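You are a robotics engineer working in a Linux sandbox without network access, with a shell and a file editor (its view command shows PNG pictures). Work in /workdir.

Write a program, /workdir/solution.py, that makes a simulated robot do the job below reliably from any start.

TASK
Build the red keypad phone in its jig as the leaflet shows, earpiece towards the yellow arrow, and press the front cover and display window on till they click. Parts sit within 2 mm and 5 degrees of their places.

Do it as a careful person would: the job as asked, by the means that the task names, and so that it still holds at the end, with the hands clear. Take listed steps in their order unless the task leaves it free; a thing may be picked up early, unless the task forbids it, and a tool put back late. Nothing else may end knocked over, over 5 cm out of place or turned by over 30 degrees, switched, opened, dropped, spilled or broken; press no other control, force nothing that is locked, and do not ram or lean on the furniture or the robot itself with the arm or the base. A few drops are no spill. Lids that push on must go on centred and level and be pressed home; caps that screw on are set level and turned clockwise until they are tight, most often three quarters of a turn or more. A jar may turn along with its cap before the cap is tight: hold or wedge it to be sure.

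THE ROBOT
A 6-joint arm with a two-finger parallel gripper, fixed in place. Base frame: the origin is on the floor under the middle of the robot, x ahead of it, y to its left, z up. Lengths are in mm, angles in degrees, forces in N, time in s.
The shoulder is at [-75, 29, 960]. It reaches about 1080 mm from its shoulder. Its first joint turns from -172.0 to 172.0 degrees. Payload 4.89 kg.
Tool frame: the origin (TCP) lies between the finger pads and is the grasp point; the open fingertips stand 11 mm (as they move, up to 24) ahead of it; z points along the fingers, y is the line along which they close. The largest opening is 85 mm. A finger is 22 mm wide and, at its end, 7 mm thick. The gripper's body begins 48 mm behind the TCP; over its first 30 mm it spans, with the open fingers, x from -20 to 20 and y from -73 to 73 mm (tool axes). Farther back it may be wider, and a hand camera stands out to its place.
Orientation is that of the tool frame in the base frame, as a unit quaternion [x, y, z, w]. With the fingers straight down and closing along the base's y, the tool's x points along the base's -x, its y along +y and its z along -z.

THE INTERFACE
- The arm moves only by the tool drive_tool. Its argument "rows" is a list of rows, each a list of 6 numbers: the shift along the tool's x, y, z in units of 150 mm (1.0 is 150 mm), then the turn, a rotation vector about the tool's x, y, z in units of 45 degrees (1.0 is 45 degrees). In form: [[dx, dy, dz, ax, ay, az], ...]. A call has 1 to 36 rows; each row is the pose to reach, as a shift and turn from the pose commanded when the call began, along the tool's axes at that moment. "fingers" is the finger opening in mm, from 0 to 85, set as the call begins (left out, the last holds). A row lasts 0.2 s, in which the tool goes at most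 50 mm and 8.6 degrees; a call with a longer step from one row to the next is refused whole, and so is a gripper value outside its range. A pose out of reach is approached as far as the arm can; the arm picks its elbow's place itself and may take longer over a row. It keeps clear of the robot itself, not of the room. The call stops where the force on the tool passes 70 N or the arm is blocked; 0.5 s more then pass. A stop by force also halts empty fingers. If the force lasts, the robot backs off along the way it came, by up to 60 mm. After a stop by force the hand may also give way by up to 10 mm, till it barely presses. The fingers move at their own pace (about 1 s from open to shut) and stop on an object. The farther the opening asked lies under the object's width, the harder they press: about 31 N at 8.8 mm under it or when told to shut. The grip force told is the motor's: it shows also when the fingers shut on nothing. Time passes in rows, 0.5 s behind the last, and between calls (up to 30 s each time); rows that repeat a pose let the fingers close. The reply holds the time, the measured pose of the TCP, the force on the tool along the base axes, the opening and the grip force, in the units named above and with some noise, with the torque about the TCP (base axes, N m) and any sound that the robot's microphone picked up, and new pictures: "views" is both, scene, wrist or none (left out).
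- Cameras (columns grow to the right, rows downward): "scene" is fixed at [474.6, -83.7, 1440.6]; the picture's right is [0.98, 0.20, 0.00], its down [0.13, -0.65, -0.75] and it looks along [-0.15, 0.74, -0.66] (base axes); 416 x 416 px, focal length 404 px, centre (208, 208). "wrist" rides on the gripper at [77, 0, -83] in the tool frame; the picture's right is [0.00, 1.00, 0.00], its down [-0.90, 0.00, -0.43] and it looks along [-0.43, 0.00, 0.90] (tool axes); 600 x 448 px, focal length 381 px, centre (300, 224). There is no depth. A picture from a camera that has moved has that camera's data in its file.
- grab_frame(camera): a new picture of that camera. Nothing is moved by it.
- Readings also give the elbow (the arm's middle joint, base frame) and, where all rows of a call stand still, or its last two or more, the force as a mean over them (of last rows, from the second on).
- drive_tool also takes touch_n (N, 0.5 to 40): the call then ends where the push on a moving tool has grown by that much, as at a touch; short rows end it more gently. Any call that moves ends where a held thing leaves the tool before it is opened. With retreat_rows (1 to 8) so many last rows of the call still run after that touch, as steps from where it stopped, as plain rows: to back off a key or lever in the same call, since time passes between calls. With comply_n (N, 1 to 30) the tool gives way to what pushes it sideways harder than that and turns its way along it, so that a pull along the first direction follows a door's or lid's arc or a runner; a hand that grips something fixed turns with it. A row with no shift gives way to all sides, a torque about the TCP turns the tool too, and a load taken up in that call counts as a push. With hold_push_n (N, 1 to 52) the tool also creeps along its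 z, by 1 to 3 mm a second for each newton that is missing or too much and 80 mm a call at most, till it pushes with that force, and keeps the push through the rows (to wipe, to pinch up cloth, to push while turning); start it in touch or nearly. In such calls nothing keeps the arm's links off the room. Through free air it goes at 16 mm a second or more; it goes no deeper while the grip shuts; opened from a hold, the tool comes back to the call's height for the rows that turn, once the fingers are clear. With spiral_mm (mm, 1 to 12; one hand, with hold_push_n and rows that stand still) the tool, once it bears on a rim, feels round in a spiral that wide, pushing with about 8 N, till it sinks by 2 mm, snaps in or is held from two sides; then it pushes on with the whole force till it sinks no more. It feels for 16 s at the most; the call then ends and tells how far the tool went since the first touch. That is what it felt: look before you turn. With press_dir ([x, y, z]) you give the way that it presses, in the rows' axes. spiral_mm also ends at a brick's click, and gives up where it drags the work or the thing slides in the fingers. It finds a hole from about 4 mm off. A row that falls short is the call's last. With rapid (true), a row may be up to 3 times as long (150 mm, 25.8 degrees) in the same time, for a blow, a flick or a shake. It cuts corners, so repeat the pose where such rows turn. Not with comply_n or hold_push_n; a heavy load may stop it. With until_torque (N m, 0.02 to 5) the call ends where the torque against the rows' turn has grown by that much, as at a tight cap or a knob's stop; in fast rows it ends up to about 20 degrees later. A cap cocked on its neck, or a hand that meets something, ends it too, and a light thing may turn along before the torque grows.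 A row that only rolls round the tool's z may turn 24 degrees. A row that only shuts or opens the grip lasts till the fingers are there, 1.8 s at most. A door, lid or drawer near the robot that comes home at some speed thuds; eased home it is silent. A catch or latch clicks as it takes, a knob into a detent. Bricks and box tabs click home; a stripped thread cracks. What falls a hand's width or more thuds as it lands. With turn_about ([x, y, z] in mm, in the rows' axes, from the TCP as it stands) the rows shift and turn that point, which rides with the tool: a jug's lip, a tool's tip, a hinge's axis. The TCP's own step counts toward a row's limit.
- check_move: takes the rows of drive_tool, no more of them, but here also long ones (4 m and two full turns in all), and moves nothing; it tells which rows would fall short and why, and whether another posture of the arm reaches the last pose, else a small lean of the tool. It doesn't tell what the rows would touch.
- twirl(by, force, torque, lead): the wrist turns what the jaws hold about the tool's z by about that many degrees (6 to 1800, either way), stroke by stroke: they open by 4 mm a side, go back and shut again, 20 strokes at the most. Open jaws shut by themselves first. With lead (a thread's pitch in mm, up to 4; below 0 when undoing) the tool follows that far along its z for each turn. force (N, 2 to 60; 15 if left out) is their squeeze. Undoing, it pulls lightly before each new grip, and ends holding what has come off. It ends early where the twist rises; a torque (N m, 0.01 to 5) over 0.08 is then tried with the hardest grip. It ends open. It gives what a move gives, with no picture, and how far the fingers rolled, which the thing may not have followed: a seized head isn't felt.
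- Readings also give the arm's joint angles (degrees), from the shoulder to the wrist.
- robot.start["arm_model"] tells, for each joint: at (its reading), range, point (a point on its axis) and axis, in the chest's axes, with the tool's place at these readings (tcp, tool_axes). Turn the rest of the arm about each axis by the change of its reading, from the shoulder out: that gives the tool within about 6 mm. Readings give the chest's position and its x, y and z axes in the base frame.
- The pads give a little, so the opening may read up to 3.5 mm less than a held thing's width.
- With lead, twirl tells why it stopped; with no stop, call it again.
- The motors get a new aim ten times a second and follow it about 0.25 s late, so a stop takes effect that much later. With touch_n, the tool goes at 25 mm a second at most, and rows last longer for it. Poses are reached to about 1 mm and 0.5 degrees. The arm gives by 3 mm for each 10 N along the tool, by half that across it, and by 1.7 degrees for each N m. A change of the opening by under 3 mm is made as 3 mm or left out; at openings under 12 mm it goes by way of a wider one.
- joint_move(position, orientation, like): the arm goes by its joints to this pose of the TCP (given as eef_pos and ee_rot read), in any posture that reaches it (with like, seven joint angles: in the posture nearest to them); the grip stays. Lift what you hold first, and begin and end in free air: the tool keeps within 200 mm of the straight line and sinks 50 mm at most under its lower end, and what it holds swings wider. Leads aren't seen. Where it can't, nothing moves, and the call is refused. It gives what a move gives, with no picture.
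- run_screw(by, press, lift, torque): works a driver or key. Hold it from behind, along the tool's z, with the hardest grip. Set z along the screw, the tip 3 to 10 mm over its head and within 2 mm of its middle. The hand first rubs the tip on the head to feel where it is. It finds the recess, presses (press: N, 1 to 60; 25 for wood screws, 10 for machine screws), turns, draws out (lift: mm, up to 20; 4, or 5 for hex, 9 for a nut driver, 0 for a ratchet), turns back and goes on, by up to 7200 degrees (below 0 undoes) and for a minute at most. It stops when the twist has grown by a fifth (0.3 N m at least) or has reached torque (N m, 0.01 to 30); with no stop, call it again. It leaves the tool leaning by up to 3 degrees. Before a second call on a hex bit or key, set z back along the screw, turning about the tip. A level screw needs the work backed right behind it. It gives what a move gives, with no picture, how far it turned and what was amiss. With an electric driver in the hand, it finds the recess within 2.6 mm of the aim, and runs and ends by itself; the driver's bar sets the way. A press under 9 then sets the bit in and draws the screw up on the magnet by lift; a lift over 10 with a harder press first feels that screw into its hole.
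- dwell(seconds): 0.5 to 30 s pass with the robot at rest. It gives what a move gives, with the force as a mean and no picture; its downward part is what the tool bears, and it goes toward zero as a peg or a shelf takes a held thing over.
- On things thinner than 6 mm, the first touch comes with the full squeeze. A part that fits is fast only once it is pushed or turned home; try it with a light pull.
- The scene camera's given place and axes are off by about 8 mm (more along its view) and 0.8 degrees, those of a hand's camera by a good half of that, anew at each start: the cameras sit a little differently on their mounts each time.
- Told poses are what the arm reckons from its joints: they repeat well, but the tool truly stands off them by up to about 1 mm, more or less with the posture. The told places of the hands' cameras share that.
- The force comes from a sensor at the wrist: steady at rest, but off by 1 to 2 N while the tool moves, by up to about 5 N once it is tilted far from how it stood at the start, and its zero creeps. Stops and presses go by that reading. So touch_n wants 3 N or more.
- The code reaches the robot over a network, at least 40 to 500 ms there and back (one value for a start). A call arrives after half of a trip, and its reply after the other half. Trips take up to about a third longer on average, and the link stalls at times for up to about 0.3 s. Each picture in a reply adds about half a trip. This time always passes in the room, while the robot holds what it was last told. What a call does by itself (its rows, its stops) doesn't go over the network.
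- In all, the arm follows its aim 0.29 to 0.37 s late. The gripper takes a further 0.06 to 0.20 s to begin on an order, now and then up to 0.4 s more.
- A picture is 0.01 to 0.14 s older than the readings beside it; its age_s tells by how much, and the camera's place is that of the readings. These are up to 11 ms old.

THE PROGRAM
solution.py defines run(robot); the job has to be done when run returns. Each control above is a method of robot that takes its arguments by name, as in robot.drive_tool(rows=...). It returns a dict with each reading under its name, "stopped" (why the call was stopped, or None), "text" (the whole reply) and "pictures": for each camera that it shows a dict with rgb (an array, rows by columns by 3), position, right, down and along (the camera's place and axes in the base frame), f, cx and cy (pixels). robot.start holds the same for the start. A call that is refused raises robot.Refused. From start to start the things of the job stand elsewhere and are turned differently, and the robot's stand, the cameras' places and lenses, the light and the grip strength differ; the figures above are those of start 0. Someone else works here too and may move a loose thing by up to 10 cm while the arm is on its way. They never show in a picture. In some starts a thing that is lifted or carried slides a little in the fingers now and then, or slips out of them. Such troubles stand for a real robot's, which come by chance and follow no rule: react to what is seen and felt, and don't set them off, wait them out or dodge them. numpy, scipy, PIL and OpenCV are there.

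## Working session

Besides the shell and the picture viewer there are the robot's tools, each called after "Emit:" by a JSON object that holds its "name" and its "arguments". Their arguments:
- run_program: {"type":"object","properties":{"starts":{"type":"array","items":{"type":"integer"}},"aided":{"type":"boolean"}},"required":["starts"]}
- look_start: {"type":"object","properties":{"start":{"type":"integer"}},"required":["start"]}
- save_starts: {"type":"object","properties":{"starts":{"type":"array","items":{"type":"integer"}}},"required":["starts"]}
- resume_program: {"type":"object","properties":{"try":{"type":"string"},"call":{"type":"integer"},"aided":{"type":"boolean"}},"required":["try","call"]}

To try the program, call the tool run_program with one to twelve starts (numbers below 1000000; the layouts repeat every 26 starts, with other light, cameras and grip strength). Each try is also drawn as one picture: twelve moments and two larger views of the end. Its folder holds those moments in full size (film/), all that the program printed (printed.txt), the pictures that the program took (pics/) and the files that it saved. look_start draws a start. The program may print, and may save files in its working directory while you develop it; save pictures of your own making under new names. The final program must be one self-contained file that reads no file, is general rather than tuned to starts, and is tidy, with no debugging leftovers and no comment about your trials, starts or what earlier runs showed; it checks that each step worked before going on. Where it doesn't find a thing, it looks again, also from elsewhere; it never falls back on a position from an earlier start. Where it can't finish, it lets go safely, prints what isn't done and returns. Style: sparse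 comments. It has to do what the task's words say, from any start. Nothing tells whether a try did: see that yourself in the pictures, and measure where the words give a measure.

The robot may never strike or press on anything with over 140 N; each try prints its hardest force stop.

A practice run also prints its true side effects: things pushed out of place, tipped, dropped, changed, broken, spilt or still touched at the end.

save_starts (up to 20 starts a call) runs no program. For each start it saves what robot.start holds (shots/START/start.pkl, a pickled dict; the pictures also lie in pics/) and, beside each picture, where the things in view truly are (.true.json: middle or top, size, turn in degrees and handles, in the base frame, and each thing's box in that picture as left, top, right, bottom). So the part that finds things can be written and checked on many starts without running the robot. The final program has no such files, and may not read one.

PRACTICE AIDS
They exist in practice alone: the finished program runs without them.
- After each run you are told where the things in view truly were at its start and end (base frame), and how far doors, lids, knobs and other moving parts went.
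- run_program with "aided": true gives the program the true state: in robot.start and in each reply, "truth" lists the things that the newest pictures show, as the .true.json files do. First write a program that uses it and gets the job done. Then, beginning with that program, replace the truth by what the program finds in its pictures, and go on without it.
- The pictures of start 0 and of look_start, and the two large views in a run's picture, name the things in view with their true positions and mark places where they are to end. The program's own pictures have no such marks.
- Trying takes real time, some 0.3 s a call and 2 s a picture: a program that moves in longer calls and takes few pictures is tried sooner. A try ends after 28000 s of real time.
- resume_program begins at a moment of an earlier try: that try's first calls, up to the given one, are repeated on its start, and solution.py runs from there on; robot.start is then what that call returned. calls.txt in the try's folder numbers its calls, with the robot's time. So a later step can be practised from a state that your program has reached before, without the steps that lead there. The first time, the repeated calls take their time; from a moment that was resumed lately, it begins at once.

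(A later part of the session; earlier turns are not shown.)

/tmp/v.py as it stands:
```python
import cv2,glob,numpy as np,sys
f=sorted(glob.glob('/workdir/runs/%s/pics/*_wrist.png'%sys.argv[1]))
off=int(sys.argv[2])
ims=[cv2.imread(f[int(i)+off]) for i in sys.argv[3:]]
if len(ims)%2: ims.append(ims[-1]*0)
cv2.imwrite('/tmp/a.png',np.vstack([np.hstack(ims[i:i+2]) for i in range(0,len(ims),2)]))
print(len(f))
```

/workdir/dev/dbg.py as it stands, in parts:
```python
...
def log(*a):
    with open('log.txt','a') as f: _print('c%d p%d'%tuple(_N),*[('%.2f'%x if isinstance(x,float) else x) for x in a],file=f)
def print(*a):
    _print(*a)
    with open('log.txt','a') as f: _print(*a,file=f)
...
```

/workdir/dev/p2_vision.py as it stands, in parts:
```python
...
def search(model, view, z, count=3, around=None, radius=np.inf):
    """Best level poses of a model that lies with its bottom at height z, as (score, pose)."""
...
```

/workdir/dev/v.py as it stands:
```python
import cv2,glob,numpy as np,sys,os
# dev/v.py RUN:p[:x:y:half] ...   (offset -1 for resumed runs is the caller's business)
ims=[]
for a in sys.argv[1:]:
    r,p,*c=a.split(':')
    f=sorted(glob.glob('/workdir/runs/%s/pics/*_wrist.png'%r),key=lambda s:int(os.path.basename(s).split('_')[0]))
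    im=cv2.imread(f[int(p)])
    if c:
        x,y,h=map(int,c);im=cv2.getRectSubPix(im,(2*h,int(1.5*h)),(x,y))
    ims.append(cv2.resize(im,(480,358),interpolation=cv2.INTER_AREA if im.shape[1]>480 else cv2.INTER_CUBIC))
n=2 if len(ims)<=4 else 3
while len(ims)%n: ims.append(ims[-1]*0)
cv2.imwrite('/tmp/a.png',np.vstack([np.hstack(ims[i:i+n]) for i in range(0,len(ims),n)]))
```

Emit:
{"name": "run_program", "arguments": {"starts": [27,31,34,37,40,48]}}

```text
start 27: the program ran to its end; ended at 1437 s after 681 calls; force stops 0; side effects: none; picture: runs/033_start27/film.png
truly, at the start (base frame, mm): red back shell middle [433.0, 786.0, 751.0], turned -48.0 degrees; small white battery middle [368.0, 943.0, 755.0], turned -59.0 degrees; round loudspeaker middle [673.0, 502.0, 755.0], turned -59.0 degrees; orange aerial block middle [304.0, 905.0, 755.0], turned -59.0 degrees; blue shaker motor middle [630.0, 477.0, 755.0], turned -59.0 degrees; long green circuit board middle [371.0, 860.0, 754.0], turned -59.0 degrees; small display middle [604.0, 540.0, 754.0], turned -59.0 degrees; silver earpiece middle [274.0, 887.0, 754.0], turned -59.0 degrees; rubber key mat middle [675.0, 583.0, 756.0], turned -59.0 degrees; red front cover middle [598.0, 629.0, 749.0], turned -59.0 degrees; display window middle [727.0, 529.0, 754.0], turned -59.0 degrees
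truly, at the end (base frame, mm): red back shell middle [537.0, 736.0, 758.0], turned -45.0 degrees; long green circuit board middle [537.0, 736.0, 762.0], turned -45.0 degrees; small display middle [554.0, 753.0, 764.0], turned -45.0 degrees; rubber key mat middle [521.0, 719.0, 766.0], turned -44.0 degrees; red front cover middle [537.0, 736.0, 764.0], turned -45.0 degrees; display window middle [554.0, 753.0, 769.0], turned -45.0 degrees; keypad phone leaflet middle [763.0, 809.0, 873.0], turned -46.0 degrees; right phone parts board middle [639.0, 569.0, 746.0], turned -59.0 degrees; left phone parts board middle [376.0, 856.0, 746.0], turned -60.0 degrees; blue pump cap middle [283.0, 987.0, 753.0], turned -45.0 degrees; green swab tube middle [221.0, 960.0, 777.0], turned -45.0 degrees
back shell: it slipped on purpose
battery: it slipped on purpose
aerial block: it slipped on purpose
loudspeaker: it slipped on purpose
shaker motor: it slipped on purpose
shaker motor: something is in the way of the fingers
shaker motor: something is in the way of the fingers
shaker motor: something is in the way of the fingers
shaker motor: something is in the way of the fingers
earpiece: the fingers missed it
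earpiece: it slipped on purpose
front cover: it slipped on purpose
The phone is built.

start 31: the program ran to its end; ended at 1503 s after 784 calls; force stops 0; side effects: none; picture: runs/033_start31/film.png
truly, at the start (base frame, mm): red back shell middle [362.0, 576.0, 746.0], turned 82.0 degrees; small white battery middle [342.0, 890.0, 755.0], turned -45.0 degrees; orange aerial block middle [289.0, 837.0, 755.0], turned -45.0 degrees; long green circuit board middle [366.0, 810.0, 754.0], turned -45.0 degrees; small display middle [649.0, 438.0, 754.0], turned -31.0 degrees; silver earpiece middle [265.0, 812.0, 754.0], turned -45.0 degrees; rubber key mat middle [692.0, 509.0, 756.0], turned -31.0 degrees; red front cover middle [603.0, 513.0, 749.0], turned -31.0 degrees; display window middle [764.0, 485.0, 754.0], turned -31.0 degrees
truly, at the end (base frame, mm): red back shell middle [537.0, 664.0, 758.0], turned -45.0 degrees; long green circuit board middle [538.0, 664.0, 762.0], turned -45.0 degrees; small display middle [554.0, 681.0, 764.0], turned -45.0 degrees; silver earpiece middle [502.0, 725.0, 742.0], turned -32.0 degrees; rubber key mat middle [692.0, 509.0, 756.0], turned -31.0 degrees; red front cover middle [603.0, 513.0, 749.0], turned -31.0 degrees; display window middle [764.0, 485.0, 754.0], turned -31.0 degrees; left phone parts board middle [371.0, 805.0, 746.0], turned -45.0 degrees; keypad phone leaflet middle [709.0, 870.0, 873.0], turned -49.0 degrees; blue pump cap middle [283.0, 916.0, 753.0], turned -45.0 degrees; green swab tube middle [221.0, 889.0, 777.0], turned -45.0 degrees; right phone parts board middle [667.0, 480.0, 746.0], turned -31.0 degrees; white spray pump middle [243.0, 956.0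, 758.0], turned -45.0 degrees; short dust brush middle [178.0, 925.0, 782.0], turned -45.0 degrees; square cleaner bottle middle [196.0, 995.0, 785.0], turned -45.0 degrees; pink tray middle [385.0, 1114.0, 750.0], turned -45.0 degrees
aerial block: it slipped on purpose
loudspeaker: it slipped on purpose
shaker motor: it slipped on purpose
display: it slipped on purpose
earpiece: it slipped on purpose
earpiece: something is in the way of the fingers
earpiece: something is in the way of the fingers
earpiece: something is in the way of the fingers
earpiece: something is in the way of the fingers
earpiece: something is in the way of the fingers
earpiece: the fingers missed it
earpiece: something is in the way of the fingers
earpiece: the fingers missed it
earpiece: something is in the way of the fingers
earpiece: something is in the way of the fingers
earpiece: the fingers missed it
earpiece: the fingers missed it
earpiece: the fingers missed it
earpiece: the fingers missed it
earpiece: something is in the way of the fingers
earpiece: the fingers missed it
earpiece: the fingers missed it
earpiece: the fingers missed it
earpiece: the fingers missed it
earpiece: the fingers missed it
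earpiece: the fingers missed it
earpiece: the fingers missed it
earpiece: the fingers missed it
earpiece: the fingers missed it
earpiece: the fingers missed it
earpiece: the fingers missed it
earpiece: the fingers missed it
Stopped: the earpiece could not be fitted. Not fitted: earpiece, key mat, front cover, display window.

start 34: the program ran to its end; ended at 1702 s after 868 calls; force stops 0; side effects: none; picture: runs/033_start34/film.png
truly, at the start (base frame, mm): red back shell middle [370.0, 704.0, 750.0], turned 137.0 degrees; small white battery middle [322.0, 931.0, 755.0], turned -48.0 degrees; round loudspeaker middle [741.0, 501.0, 755.0], turned -48.0 degrees; orange aerial block middle [266.0, 880.0, 755.0], turned -48.0 degrees; blue shaker motor middle [704.0, 468.0, 755.0], turned -48.0 degrees; long green circuit board middle [341.0, 850.0, 754.0], turned -48.0 degrees; small display middle [666.0, 526.0, 754.0], turned -48.0 degrees; rubber key mat middle [728.0, 581.0, 756.0], turned -48.0 degrees; red front cover middle [619.0, 614.0, 749.0], turned -30.0 degrees; display window middle [789.0, 537.0, 754.0], turned -48.0 degrees
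truly, at the end (base frame, mm): red back shell middle [537.0, 735.0, 758.0], turned -45.0 degrees; long green circuit board middle [538.0, 736.0, 762.0], turned -45.0 degrees; small display middle [554.0, 752.0, 764.0], turned -45.0 degrees; silver earpiece middle [530.0, 790.0, 754.0], turned 135.0 degrees; rubber key mat middle [740.0, 568.0, 756.0], turned -48.0 degrees; red front cover middle [633.0, 601.0, 749.0], turned -31.0 degrees; display window middle [802.0, 522.0, 754.0], turned -49.0 degrees; left phone parts board middle [346.0, 845.0, 746.0], turned -48.0 degrees; keypad phone leaflet middle [767.0, 809.0, 873.0], turned -42.0 degrees; right phone parts board middle [709.0, 546.0, 746.0], turned -49.0 degrees
aerial block: it slipped on purpose
aerial block: the fingers missed it
aerial block: the fingers missed it
aerial block: it is no longer where it was seen
aerial block: the fingers missed it
loudspeaker: it slipped on purpose
shaker motor: it slipped on purpose
shaker motor: it is no longer where it was seen
circuit board: it slipped on purpose
earpiece: it slipped on purpose
earpiece: the fingers missed it
earpiece: it is no longer where it was seen
earpiece: the fingers missed it
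earpiece: it is no longer where it was seen
earpiece: the fingers missed it
earpiece: the fingers missed it
earpiece: something is in the way of the fingers
earpiece: something is in the way of the fingers
earpiece: it is no longer where it was seen
earpiece: something is in the way of the fingers
earpiece: it is no longer where it was seen
earpiece: something is in the way of the fingers
earpiece: the arm fell short of a pose
earpiece: it is no longer where it was seen
earpiece: the fingers missed it
earpiece: the fingers missed it
earpiece: the fingers missed it
earpiece: the fingers missed it
earpiece: the fingers missed it
earpiece: it is no longer where it was seen
earpiece: the fingers missed it
earpiece: the fingers missed it
earpiece: it is no longer where it was seen
earpiece: the fingers missed it
earpiece: it is no longer where it was seen
earpiece: the fingers missed it
earpiece: the fingers missed it
Stopped: the earpiece could not be fitted. Not fitted: earpiece, key mat, front cover, display window.

start 37: the program ran to its end; ended at 1480 s after 715 calls; force stops 0; side effects: none; picture: runs/033_start37/film.png
truly, at the start (base frame, mm): red back shell middle [300.0, 657.0, 750.0], turned -75.0 degrees; small white battery middle [283.0, 886.0, 755.0], turned -47.0 degrees; round loudspeaker middle [553.0, 365.0, 755.0], turned -54.0 degrees; orange aerial block middle [229.0, 834.0, 755.0], turned -47.0 degrees; blue shaker motor middle [513.0, 336.0, 755.0], turned -54.0 degrees; long green circuit board middle [304.0, 805.0, 754.0], turned -47.0 degrees; small display middle [481.0, 397.0, 754.0], turned -54.0 degrees; rubber key mat middle [548.0, 446.0, 756.0], turned -54.0 degrees; red front cover middle [466.0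, 484.0, 749.0], turned -54.0 degrees; display window middle [604.0, 397.0, 754.0], turned -54.0 degrees
truly, at the end (base frame, mm): red back shell middle [466.0, 665.0, 758.0], turned -45.0 degrees; small white battery middle [456.0, 654.0, 757.0], turned -45.0 degrees; round loudspeaker middle [480.0, 692.0, 757.0], turned -76.0 degrees; orange aerial block middle [434.0, 625.0, 757.0], turned -45.0 degrees; blue shaker motor middle [496.0, 675.0, 757.0], turned -45.0 degrees; long green circuit board middle [417.0, 713.0, 749.0], turned -45.0 degrees; small display middle [481.0, 397.0, 754.0], turned -54.0 degrees; rubber key mat middle [548.0, 446.0, 756.0], turned -54.0 degrees; red front cover middle [466.0, 484.0, 749.0], turned -54.0 degrees; display window middle [604.0, 397.0, 754.0], turned -54.0 degrees; left phone parts board middle [310.0, 800.0, 746.0], turned -46.0 degrees; keypad phone leaflet middle [616.0, 856.0, 873.0], turned -43.0 degrees; blue pump cap middle [212.0, 916.0, 753.0], turned -45.0 degrees; green swab tube middle [151.0, 889.0, 777.0], turned -45.0 degrees; right phone parts board middle [513.0, 429.0, 746.0], turned -54.0 degrees; white spray pump middle [173.0, 956.0, 758.0], turned -45.0 degrees
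back shell: it slipped on purpose
aerial block: it slipped on purpose
loudspeaker: it slipped on purpose
shaker motor: it slipped on purpose
circuit board: it slipped on purpose
circuit board: something is in the way of the fingers
circuit board: something is in the way of the fingers
circuit board: something is in the way of the fingers
circuit board: something is in the way of the fingers
circuit board: something is in the way of the fingers
circuit board: something is in the way of the fingers
circuit board: something is in the way of the fingers
circuit board: something is in the way of the fingers
circuit board: something is in the way of the fingers
circuit board: something is in the way of the fingers
circuit board: something is in the way of the fingers
circuit board: something is in the way of the fingers
circuit board: something is in the way of the fingers
circuit board: something is in the way of the fingers
circuit board: something is in the way of the fingers
circuit board: something is in the way of the fingers
circuit board: something is in the way of the fingers
circuit board: something is in the way of the fingers
circuit board: something is in the way of the fingers
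circuit board: something is in the way of the fingers
circuit board: something is in the way of the fingers
circuit board: something is in the way of the fingers
circuit board: something is in the way of the fingers
circuit board: something is in the way of the fingers
circuit board: something is in the way of the fingers
circuit board: something is in the way of the fingers
circuit board: something is in the way of the fingers
Stopped: the circuit board could not be fitted. Not fitted: circuit board, display, earpiece, key mat, front cover, display window.

start 40: the program ran to its end; ended at 1251 s after 606 calls; force stops 0; side effects: none; picture: runs/033_start40/film.png
truly, at the start (base frame, mm): red back shell middle [111.0, 741.0, 746.0], turned -137.0 degrees; small white battery middle [301.0, 954.0, 755.0], turned -43.0 degrees; orange aerial block middle [250.0, 899.0, 755.0], turned -43.0 degrees; blue shaker motor middle [638.0, 466.0, 755.0], turned -27.0 degrees; long green circuit board middle [327.0, 874.0, 754.0], turned -43.0 degrees; small display middle [582.0, 506.0, 754.0], turned -27.0 degrees; rubber key mat middle [620.0, 580.0, 756.0], turned -27.0 degrees; red front cover middle [530.0, 578.0, 749.0], turned -27.0 degrees; display window middle [693.0, 561.0, 754.0], turned -27.0 degrees
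truly, at the end (base frame, mm): red back shell middle [466.0, 735.0, 758.0], turned -45.0 degrees; small display middle [483.0, 752.0, 764.0], turned -44.0 degrees; rubber key mat middle [450.0, 719.0, 766.0], turned -45.0 degrees; red front cover middle [466.0, 735.0, 764.0], turned -45.0 degrees; display window middle [483.0, 752.0, 769.0], turned -45.0 degrees; keypad phone leaflet middle [638.0, 875.0, 873.0], turned -48.0 degrees; left phone parts board middle [332.0, 870.0, 746.0], turned -43.0 degrees; right phone parts board middle [596.0, 549.0, 746.0], turned -27.0 degrees; blue pump cap middle [212.0, 987.0, 753.0], turned -45.0 degrees; green swab tube middle [151.0, 960.0, 777.0], turned -45.0 degrees; white spray pump middle [173.0, 1027.0, 758.0], turned -45.0 degrees
back shell: it slipped on purpose
battery: it slipped on purpose
aerial block: it slipped on purpose
loudspeaker: it slipped on purpose
shaker motor: it slipped on purpose
circuit board: it slipped on purpose
circuit board: it slipped out of the fingers
display: it slipped on purpose
earpiece: it slipped on purpose
key mat: it slipped on purpose
The phone is built.

start 48: the program ran to its end; ended at 1134 s after 563 calls; force stops 0; side effects: none; picture: runs/033_start48/film.png
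truly, at the start (base frame, mm): red back shell middle [212.0, 618.0, 746.0], turned 129.0 degrees; small white battery middle [111.0, 937.0, 755.0], turned -38.0 degrees; round loudspeaker middle [513.0, 493.0, 755.0], turned -44.0 degrees; orange aerial block middle [65.0, 878.0, 755.0], turned -38.0 degrees; blue shaker motor middle [479.0, 458.0, 755.0], turned -44.0 degrees; long green circuit board middle [144.0, 861.0, 754.0], turned -38.0 degrees; small display middle [437.0, 512.0, 754.0], turned -44.0 degrees; silver earpiece middle [44.0, 851.0, 754.0], turned -38.0 degrees; rubber key mat middle [495.0, 572.0, 756.0], turned -44.0 degrees; red front cover middle [404.0, 629.0, 749.0], turned 130.0 degrees; display window middle [559.0, 533.0, 754.0], turned -44.0 degrees; right phone parts board middle [463.0, 549.0, 746.0], turned -44.0 degrees
truly, at the end (base frame, mm): red back shell middle [325.0, 736.0, 758.0], turned -45.0 degrees; long green circuit board middle [325.0, 735.0, 762.0], turned -45.0 degrees; small display middle [342.0, 752.0, 764.0], turned -45.0 degrees; rubber key mat middle [309.0, 719.0, 766.0], turned -45.0 degrees; red front cover middle [325.0, 736.0, 764.0], turned -45.0 degrees; display window middle [342.0, 753.0, 769.0], turned -45.0 degrees; keypad phone leaflet middle [433.0, 942.0, 873.0], turned -40.0 degrees; left phone parts board middle [150.0, 857.0, 746.0], turned -38.0 degrees; right phone parts board middle [463.0, 549.0, 746.0], turned -44.0 degrees; blue pump cap middle [71.0, 987.0, 753.0], turned -45.0 degrees; green swab tube middle [9.0, 960.0, 777.0], turned -45.0 degrees; white spray pump middle [31.0, 1027.0, 758.0], turned -45.0 degrees
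back shell: it slipped on purpose
battery: it slipped on purpose
aerial block: it slipped on purpose
loudspeaker: it slipped on purpose
shaker motor: it slipped out of the fingers
circuit board: it slipped on purpose
earpiece: it slipped on purpose
front cover: it slipped on purpose
The phone is built.
```

```bash
cd /workdir; for r in 31 34; do echo "#### $r"; sed -n '/== earpiece/,$p' runs/033_start$r/log.txt | grep -v '  base\|hits\|held\|traces\|spot\|TROUBLE\|^earpiece' | cut -c1-150 | head -42; done
```

```text
#### 31
c355 p118 == earpiece
c365 p123   inspect [ 264.22  811.81  751.48 | -0.38  0.18  -44.48] q0.53 [-296.76  -88.62   -0.98] None [0.53]
c365 p123   grasp m4.74 [  0.    -3.8  -25.22] yaw -90.00 16 0 True 11 3.00
c367 p124   before [-0.29  0.   -0.    0.01  0.   -0.18] s0.68 c0.95 v1.00
c369 p124   at False high -0.65
c371 p125   gripped 15.80 19.30 [ 0.39 -0.04 -0.67 -0.02  0.03  0.04] s0.67 c0.95 v0.81
c372 p125   DROP [-70.27  16.26  24.16  -7.7  -13.69  -1.19]
c380 p127   inspect [ 500.88  725.23  739.61 |  4.54 -0.33  144.48] q0.52 [-68.15  17.43 -12.64] None [0.52]
c380 p127   grasp m-4.59 [ -0.    -6.29 -27.22] yaw -90.00 16.00 0 False 3 1.20
c384 p129   before [-0.09  0.2  -0.   -0.   -0.    0.03] s0.73 c0.94 v1.00
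c386 p129   at True high 3.30
c392 p131   inspect [ 500.97  725.29  739.29 |  3.90  0.09  144.09] q0.54 [-68.13  17.54 -12.96] None [0.54]
c392 p131   grasp m-6.84 [ -0.    -9.43 -27.35] yaw -90.00 16.00 0 False 3 1.00
c396 p133   before [-0.05  0.04 -0.    0.01  0.    0.2 ] s0.75 c0.91 v1.00
c398 p133   at True high 3.20
c410 p138   inspect [ 500.85  725.34  739.86 |  0.48 -0.92  144.32] q0.53 [-68.25  17.49 -12.39] None [0.53]
c410 p138   grasp m-6.45 [ -0.    -6.29 -27.12] yaw -90.00 16.00 0 False 3 1.20
c414 p140   before [ 0.03  0.06 -0.   -0.    0.    0.47] s0.72 c0.92 v1.00
c416 p140   at True high 3.20
c422 p142   inspect [ 500.85  725.09  739.84 | -4.88 -0.56  -36.23] q0.54 [-68.08  17.31 -12.41] None [0.54]
c422 p142   grasp m-7.38 [  0.    -9.43 -27.13] yaw -90.00 16.00 0 False 3 1.20
c426 p144   before [ 0.01 -0.22 -0.    0.   -0.   -0.02] s0.74 c0.90 v1.00
c428 p144   at True high 3.20
c434 p146   inspect [ 500.90  725.35  739.76 | -2.72 -0.66  -36.58] q0.52 [-68.23  17.53 -12.49] None [0.52]
c434 p146   grasp m-8.32 [  0.    -6.29 -27.16] yaw -90.00 16.00 0 False 3 1.20
c438 p148   before [ 0.27 -0.01 -0.   -0.    0.    0.29] s0.71 c0.89 v1.00
c440 p148   at True high 3.20
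c446 p150   inspect [ 500.84  725.19  739.81 | -2.93 -0.57  -35.88] q0.54 [-68.15  17.37 -12.45] None [0.54]
c446 p150   grasp m-8.95 [ -4.65   0.   -28.37] yaw 0.00 8.00 12 False 3 0.60
c450 p152   before [ 0.13  0.17  0.   -0.01  0.01  0.09] s0.73 c0.57 v1.00
c453 p152   at False high 0.27
c455 p152   missed 11.20 1.00
c467 p157   inspect [ 501.61  725.23  739.24 |  2.01 -0.30  148.42] q0.55 [-67.64  17.94 -13.01] None [0.55]
c467 p157   grasp m-10.61 [ -0.    -9.43 -27.37] yaw -90.00 16.00 0 False 3 1.00
c471 p159   before [ 0.17 -0.11 -0.    0.02  0.   -0.23] s0.74 c0.93 v1.00
c473 p159   at True high 3.20
c479 p161   inspect [ 501.36  724.73  740.08 |  2.63  0.32  147.85] q0.53 [-67.46  17.41 -12.17] None [0.53]
c479 p161   grasp m-8.92 [-15.     0.   -27.65] yaw 0.00 8.00 0 False 11 0.80
c483 p163   before [-0.07  0.19  0.   -0.02  0.02  0.41] s0.74 c0.61 v1.00
c489 p163   at False high 0.37
c491 p163   missed 0.00 23.70
c498 p165   inspect [ 501.74  725.66  739.30 | -3.63 -0.63  -31.99] q0.55 [-67.85  18.34 -12.95] None [0.55]
#### 34
c448 p147 == earpiece
c458 p152   inspect [ 240.19  856.62  751.24 | -8.62  0.32  -47.60] q0.50 [-295.78 -124.35   -0.88] None [0.5]
c458 p152   grasp m4.71 [  0.    -2.1  -25.53] yaw -90.00 16 -4 True 11 3.00
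c460 p153   before [ 0.2   0.09 -0.   -0.02 -0.   -0.11] s0.57 c0.96 v1.00
c462 p153   at False high 0.25
c464 p154   gripped 16.00 18.20 [-0.47  0.01  0.07  0.02 -0.09 -0.05] s0.62 c0.92 v0.81
c465 p154   DROP [-28.54  34.33  24.17  -1.62   1.49  -3.87]
c473 p156   inspect [ 571.33  796.43  754.51 |  1.30  3.51  130.50] q0.31 [-19.22  67.45   2.6 ] None [0.31]
c473 p156   grasp m-12.11 [  0.5    4.68 -34.79] yaw -90.00 16.00 -12 False 11 0.00
c477 p158   before [-0.57  0.39 -0.   -0.01  0.   -0.04] s0.47 c0.47 v1.00
c479 p158   at False high -0.02
c480 p158   missed 12.80 0.20
c486 p160   inspect [ 568.81  800.16  753.36 |  2.49 -23.02  154.04] q0.33 [-23.64  68.31   1.45] None [0.33]
c486 p160   grasp m-12.14 [ -4.27   6.52 -36.96] yaw 90.00 16.00 16 False 11 0.00
c491 p162   before [ 2.19 -2.29 -0.    0.    0.    0.88] s0.28 c0.09 v0.44
c504 p167   inspect [ 528.28  785.97  751.55 |  1.39 -1.27  -43.85] q0.16 [-42.23  29.6   -0.4 ] None [0.16]
c508 p169   inspect [ 571.09  798.80  752.55 |  3.93 -14.83  146.08] q0.37 [-21.06  68.96   0.64] None [0.37]
c508 p169   grasp m-12.39 [ -3.54  18.8  -39.96] yaw -90.00 16.00 -36 False 11 0.00
c512 p171   before [-1.06  0.1   0.    0.01 -0.01  0.26] s0.41 c0.21 v0.53
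c514 p171   at False high -0.41
c515 p171   missed 13.20 0.10
c521 p173   inspect [ 570.91  798.63  752.86 |  4.23 -15.59  147.42] q0.32 [-21.07  68.71   0.95] None [0.32]
c521 p173   grasp m-12.64 [ -1.16 -10.92 -31.05] yaw -90.00 16.00 -16 False 11 0.00
c525 p175   before [ 0.49 -1.05 -0.   -0.03 -0.    0.42] s0.49 c0.11 v0.66
c531 p177   inspect [ 569.70  795.37  757.09 |  7.75  1.81  134.40] q0.31 [-19.62  65.55   5.17] None [0.31]
c531 p177   grasp m-0.01 [  0.    -1.82 -27.12] yaw -90.00 16.00 -20 False 11 2.20
c535 p179   before [ 0.14 -0.61  0.   -0.01  0.   -0.48] s0.43 c0.47 v1.00
c537 p179   at False high -0.38
c538 p179   missed 13.70 0.10
c544 p181   inspect [ 570.21  799.43  752.62 |  1.57 -24.51  151.33] q0.33 [-22.12  68.79   0.71] None [0.33]
c544 p181   grasp m-12.85 [ -2.51   1.22 -32.46] yaw -90.00 16.00 -32 False 6 0.00
c548 p183   before [-0.13 -0.15 -0.   -0.   -0.   -0.24] s0.38 c0.59 v0.44
c550 p183   at True high 1.12
c551 p183   missed 13.70 0.00
c563 p188   inspect [ 713.58  578.67  745.98 |  2.80 -0.47   41.21] q0.27 [235.4   14.27  -5.86] None [0.27]
c563 p188   grasp m4.71 [  0.    -2.1  -25.53] yaw -90.00 16 -4 True 11 3.00
c565 p189   before [-1.34  2.88  0.    0.01 -0.   -0.25] s0.42 c0.34 v1.00
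c567 p189   at True high 13.21
c573 p191   inspect [ 711.39  581.23  740.56 |  5.87 -0.77   40.08] q0.26 [232.04  14.53 -11.29] None [0.26]
c573 p191   grasp m3.78 [  0.    -2.1  -25.53] yaw -90.00 16 -4 True 11 3.00
c574 p191   resync [-0.24  0.02 -2.17  0.13  0.16  0.01]
c576 p192   before [ 0.07 -2.39  0.    0.01 -0.    0.53] s0.35 c0.42 v1.00
```

```bash
cd /workdir; sed -n '/== circuit/,$p' runs/033_start37/log.txt | grep -v '  base\|hits\|held\|traces\|spot\|TROUBLE\|^circ' | cut -c1-150 | head -40
```

```text
c325 p109 == circuit board
c329 p111   inspect [ 303.85  804.86  752.54 | -0.11  0.07  -46.81] q0.43 [-214.08  -16.24   -0.03] None [0.43]
c329 p111   grasp m5.05 [  0.     0.   -19.65] yaw -90.00 48 0 True 11 4.00
c331 p112   before [ 0.02  0.21 -0.03 -0.07 -0.   -0.02] s0.72 c0.57 v0.91
c333 p112   at False high -0.07
c335 p113   gripped 48.10 16.70 [-0.41 -0.   -0.03  0.18  0.2   0.68] s0.71 c0.54 v0.87
c336 p113   DROP [-28.37  -0.38  24.    -0.62   2.86   3.38]
c344 p115   inspect [ 417.80  712.89  746.96 | -0.06 -16.22  -45.11] q0.45 [-68.52  -0.36  -5.61] None [0.45]
c344 p115   grasp m0.21 [  1.1   12.   -23.45] yaw -90.00 48 0 True 3 1.80
c346 p116   before [-0.01 -0.18  0.08  0.25  0.11 -0.01] s0.72 c0.58 v0.89
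c348 p116   at True high 4.18
c354 p118   inspect [ 417.45  712.81  747.20 | -0.11 -16.12  -45.09] q0.44 [-68.71  -0.66  -5.37] None [0.44]
c354 p118   grasp m-0.27 [  1.09   0.01 -23.41] yaw -90.00 48 0 True 3 1.80
c356 p119   before [ 0.24  0.1  -0.02  0.01 -0.01 -0.02] s0.73 c0.54 v0.89
c358 p119   at True high 3.66
c370 p124   inspect [ 417.40  712.91  746.97 | -0.06 -15.95  -45.07] q0.44 [-68.81  -0.63  -5.6 ] None [0.44]
c370 p124   grasp m-0.39 [  1.07  24.   -23.4 ] yaw -90.00 48 0 True 3 1.80
c372 p125   before [ 0.37  0.05 -0.    0.03 -0.03 -0.05] s0.73 c0.57 v0.91
c374 p125   at True high 4.13
c380 p127   inspect [ 417.60  712.76  747.11 | -0.07 -16.18  -45.07] q0.40 [-68.57  -0.6   -5.46] None [0.4]
c380 p127   grasp m-0.76 [  1.09  41.65 -23.39] yaw 90.00 48.00 0 False 3 1.80
c385 p129   before [ 0.05  0.08  0.01 -0.18  0.02 -0.04] s0.74 c0.80 v0.78
c387 p129   at True high 3.82
c394 p131   inspect [ 417.58  712.74  747.18 | -0.08 -16.09  -45.08] q0.44 [-68.57  -0.62  -5.39] None [0.44]
c394 p131   grasp m-0.64 [  1.1  -17.84 -23.45] yaw 90.00 48.00 0 False 3 1.80
c399 p133   before [-0.29  0.21 -0.06 -0.05 -0.09 -0.02] s0.67 c0.71 v0.90
c401 p133   at True high 4.07
c408 p135   inspect [ 417.46  712.84  747.11 | -0.15 -16.05  -45.08] q0.40 [-68.73  -0.64  -5.46] None [0.4]
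c408 p135   grasp m-0.92 [  1.09 -29.74 -23.44] yaw 90.00 48.00 0 False 3 1.80
c413 p137   before [-0.17 -0.1  -0.02  0.04 -0.05 -0.05] s0.70 c0.71 v0.90
c415 p137   at True high 4.19
c428 p142   inspect [ 417.59  712.77  746.90 |  0.01 -15.97  -45.08] q0.45 [-68.58  -0.59  -5.67] None [0.45]
c428 p142   grasp m-2.31 [  1.09 -41.65 -23.46] yaw -90.00 48.00 0 False 3 1.60
c432 p144   before [-0.05  0.12  0.08  0.14  0.02 -0.04] s0.70 c0.71 v0.77
c434 p144   at True high 3.87
c440 p146   inspect [ 417.55  712.79  746.98 | -0.04 -16.04  -45.09] q0.44 [-68.62  -0.61  -5.59] None [0.44]
c440 p146   grasp m-1.71 [  1.09  24.   -23.44] yaw -90.00 48 0 True 3 1.80
c442 p147   before [-0.02  0.07  0.03  0.12  0.01 -0.03] s0.73 c0.60 v0.91
c444 p147   at True high 4.11
c450 p149   inspect [ 417.64  712.69  746.87 |  0.06 -16.12  -45.10] q0.44 [-68.49  -0.62  -5.7 ] None [0.44]
```

```bash
cd /workdir; python dev/v.py 033_start31:126 033_start31:129 033_start34:155 033_start34:156 033_start37:114 033_start37:116
```

```text
(no output)
```

View /tmp/a.png

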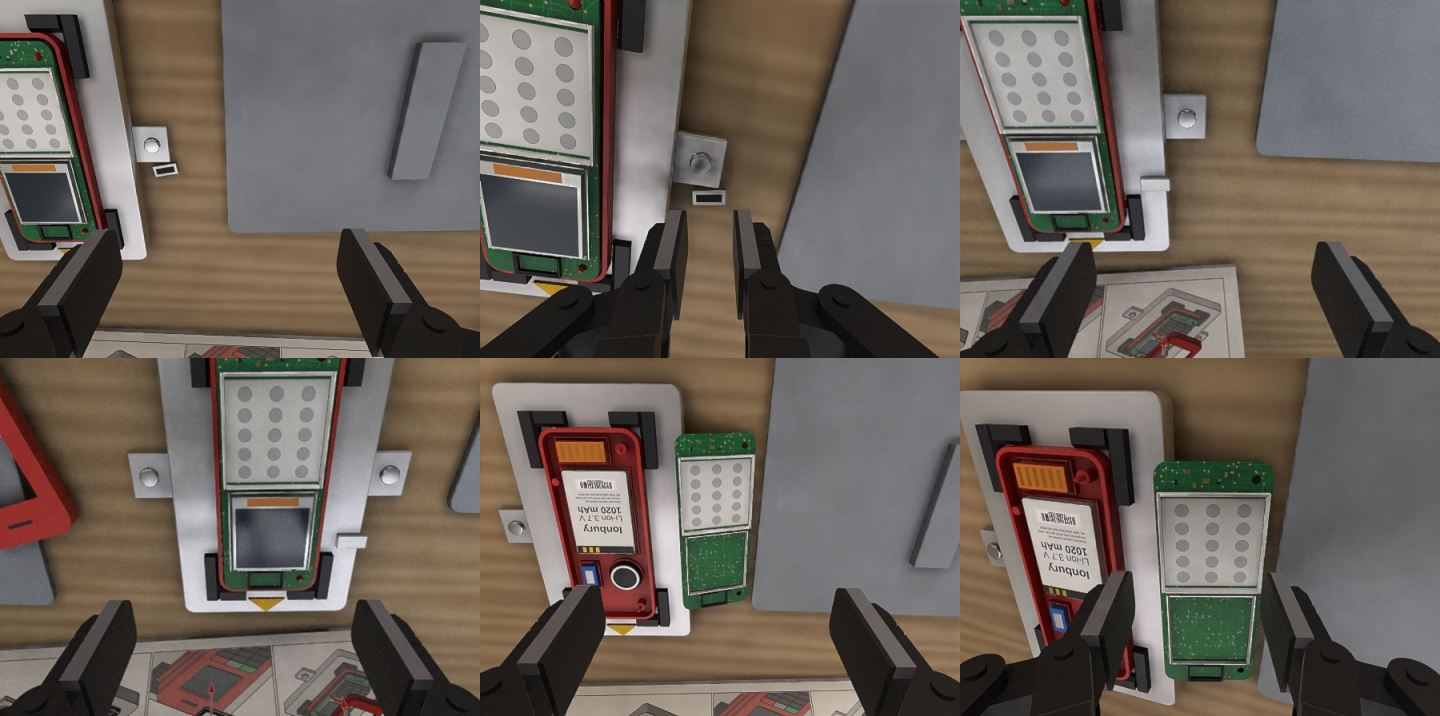

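```bash
cd /workdir; python - <<'E'
import re,glob,collections,numpy as np,json
Q=collections.defaultdict(list);S=collections.defaultdict(list)
for f in sorted(glob.glob('runs/02[2-4]_*/log.txt')+glob.glob('runs/033_*/log.txt')+glob.glob('runs/02[23]_*/printed.txt')+glob.glob('runs/017_*/printed.txt')):
    cur=None;first=False;lastq=None
    for l in open(f):
        m=re.search(r'== (.*)',l)
        if m: cur=m.group(1);first=True
        m=re.search(r'inspect.* q([\d.]+)',l)
        if m:
            lastq=float(m.group(1))
            if first and lastq>=.25: Q[cur].append(lastq);first=False
        if 'CHECK' in l: S[cur].append(lastq)
for k in Q: print('%-15s first'%k,np.sort(Q[k])[:6],np.median(Q[k]),len(Q[k]),' seat',np.sort(S[k])[:6],np.median(S[k]))
for s in (0,9,22):
  for f in glob.glob('shots/%d/pics/*scene*.true.json'%s):
    j=json.load(open(f)); 
    for t in (j if isinstance(j,list) else j.get('things',j)):
        if 'leaflet' in str(t) or 'parts board' in str(t): print(t)
E
```

```text
back shell      first [0.43 0.44 0.44 0.45 0.45 0.46] 0.5 32  seat [0.39 0.42 0.44 0.44 0.45 0.45] 0.48
battery         first [0.42 0.48 0.48 0.5  0.51 0.51] 0.54 32  seat [0.52 0.52 0.52 0.53 0.53 0.53] 0.55
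aerial block    first [0.37 0.38 0.42 0.43 0.44 0.45] 0.505 32  seat [0.37 0.39 0.39 0.4  0.43 0.43] 0.45
loudspeaker     first [0.51 0.52 0.53 0.54 0.54 0.55] 0.57 31  seat [0.58 0.6  0.6  0.61 0.61 0.61] 0.62
shaker motor    first [0.43 0.44 0.45 0.45 0.45 0.46] 0.51 29  seat [0.49 0.51 0.52 0.53 0.53 0.53] 0.55
circuit board   first [0.37 0.39 0.4  0.4  0.42 0.42] 0.44 27  seat [0.37 0.38 0.38 0.38 0.38 0.39] 0.42
display         first [0.34 0.38 0.41 0.43 0.45 0.45] 0.48 25  seat [0.38 0.39 0.39 0.4  0.42 0.42] 0.45
earpiece        first [0.42 0.44 0.48 0.49 0.5  0.51] 0.52 25  seat [0.43 0.43 0.43 0.43 0.43 0.43] 0.56
key mat         first [0.37 0.39 0.39 0.4  0.41 0.42] 0.435 22  seat [0.38 0.4  0.41 0.41 0.41 0.41] 0.45
front cover     first [0.4  0.42 0.45 0.45 0.46 0.46] 0.47 22  seat [0.43 0.45 0.46 0.46 0.46 0.47] 0.49
display window  first [0.3  0.32 0.33 0.33 0.33 0.34] 0.38 22  seat [0.35 0.39 0.4  0.4  0.41 0.41] 0.45
{'name': 'left phone parts board', 'centre': [247.0, 699.0, 746.0], 'size': [220.0, 170.0, 12.0], 'yaw': -42.0, 'tilt': 0, 'foot_top_z': [740.0, 752.0], 'box': [133, 175, 228, 243]}
{'name': 'right phone parts board', 'centre': [606.0, 513.0, 746.0], 'size': [214.0, 180.0, 12.0], 'yaw': -64.0, 'tilt': 0, 'foot_top_z': [740.0, 752.0], 'box': [198, 246, 301, 361]}
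```

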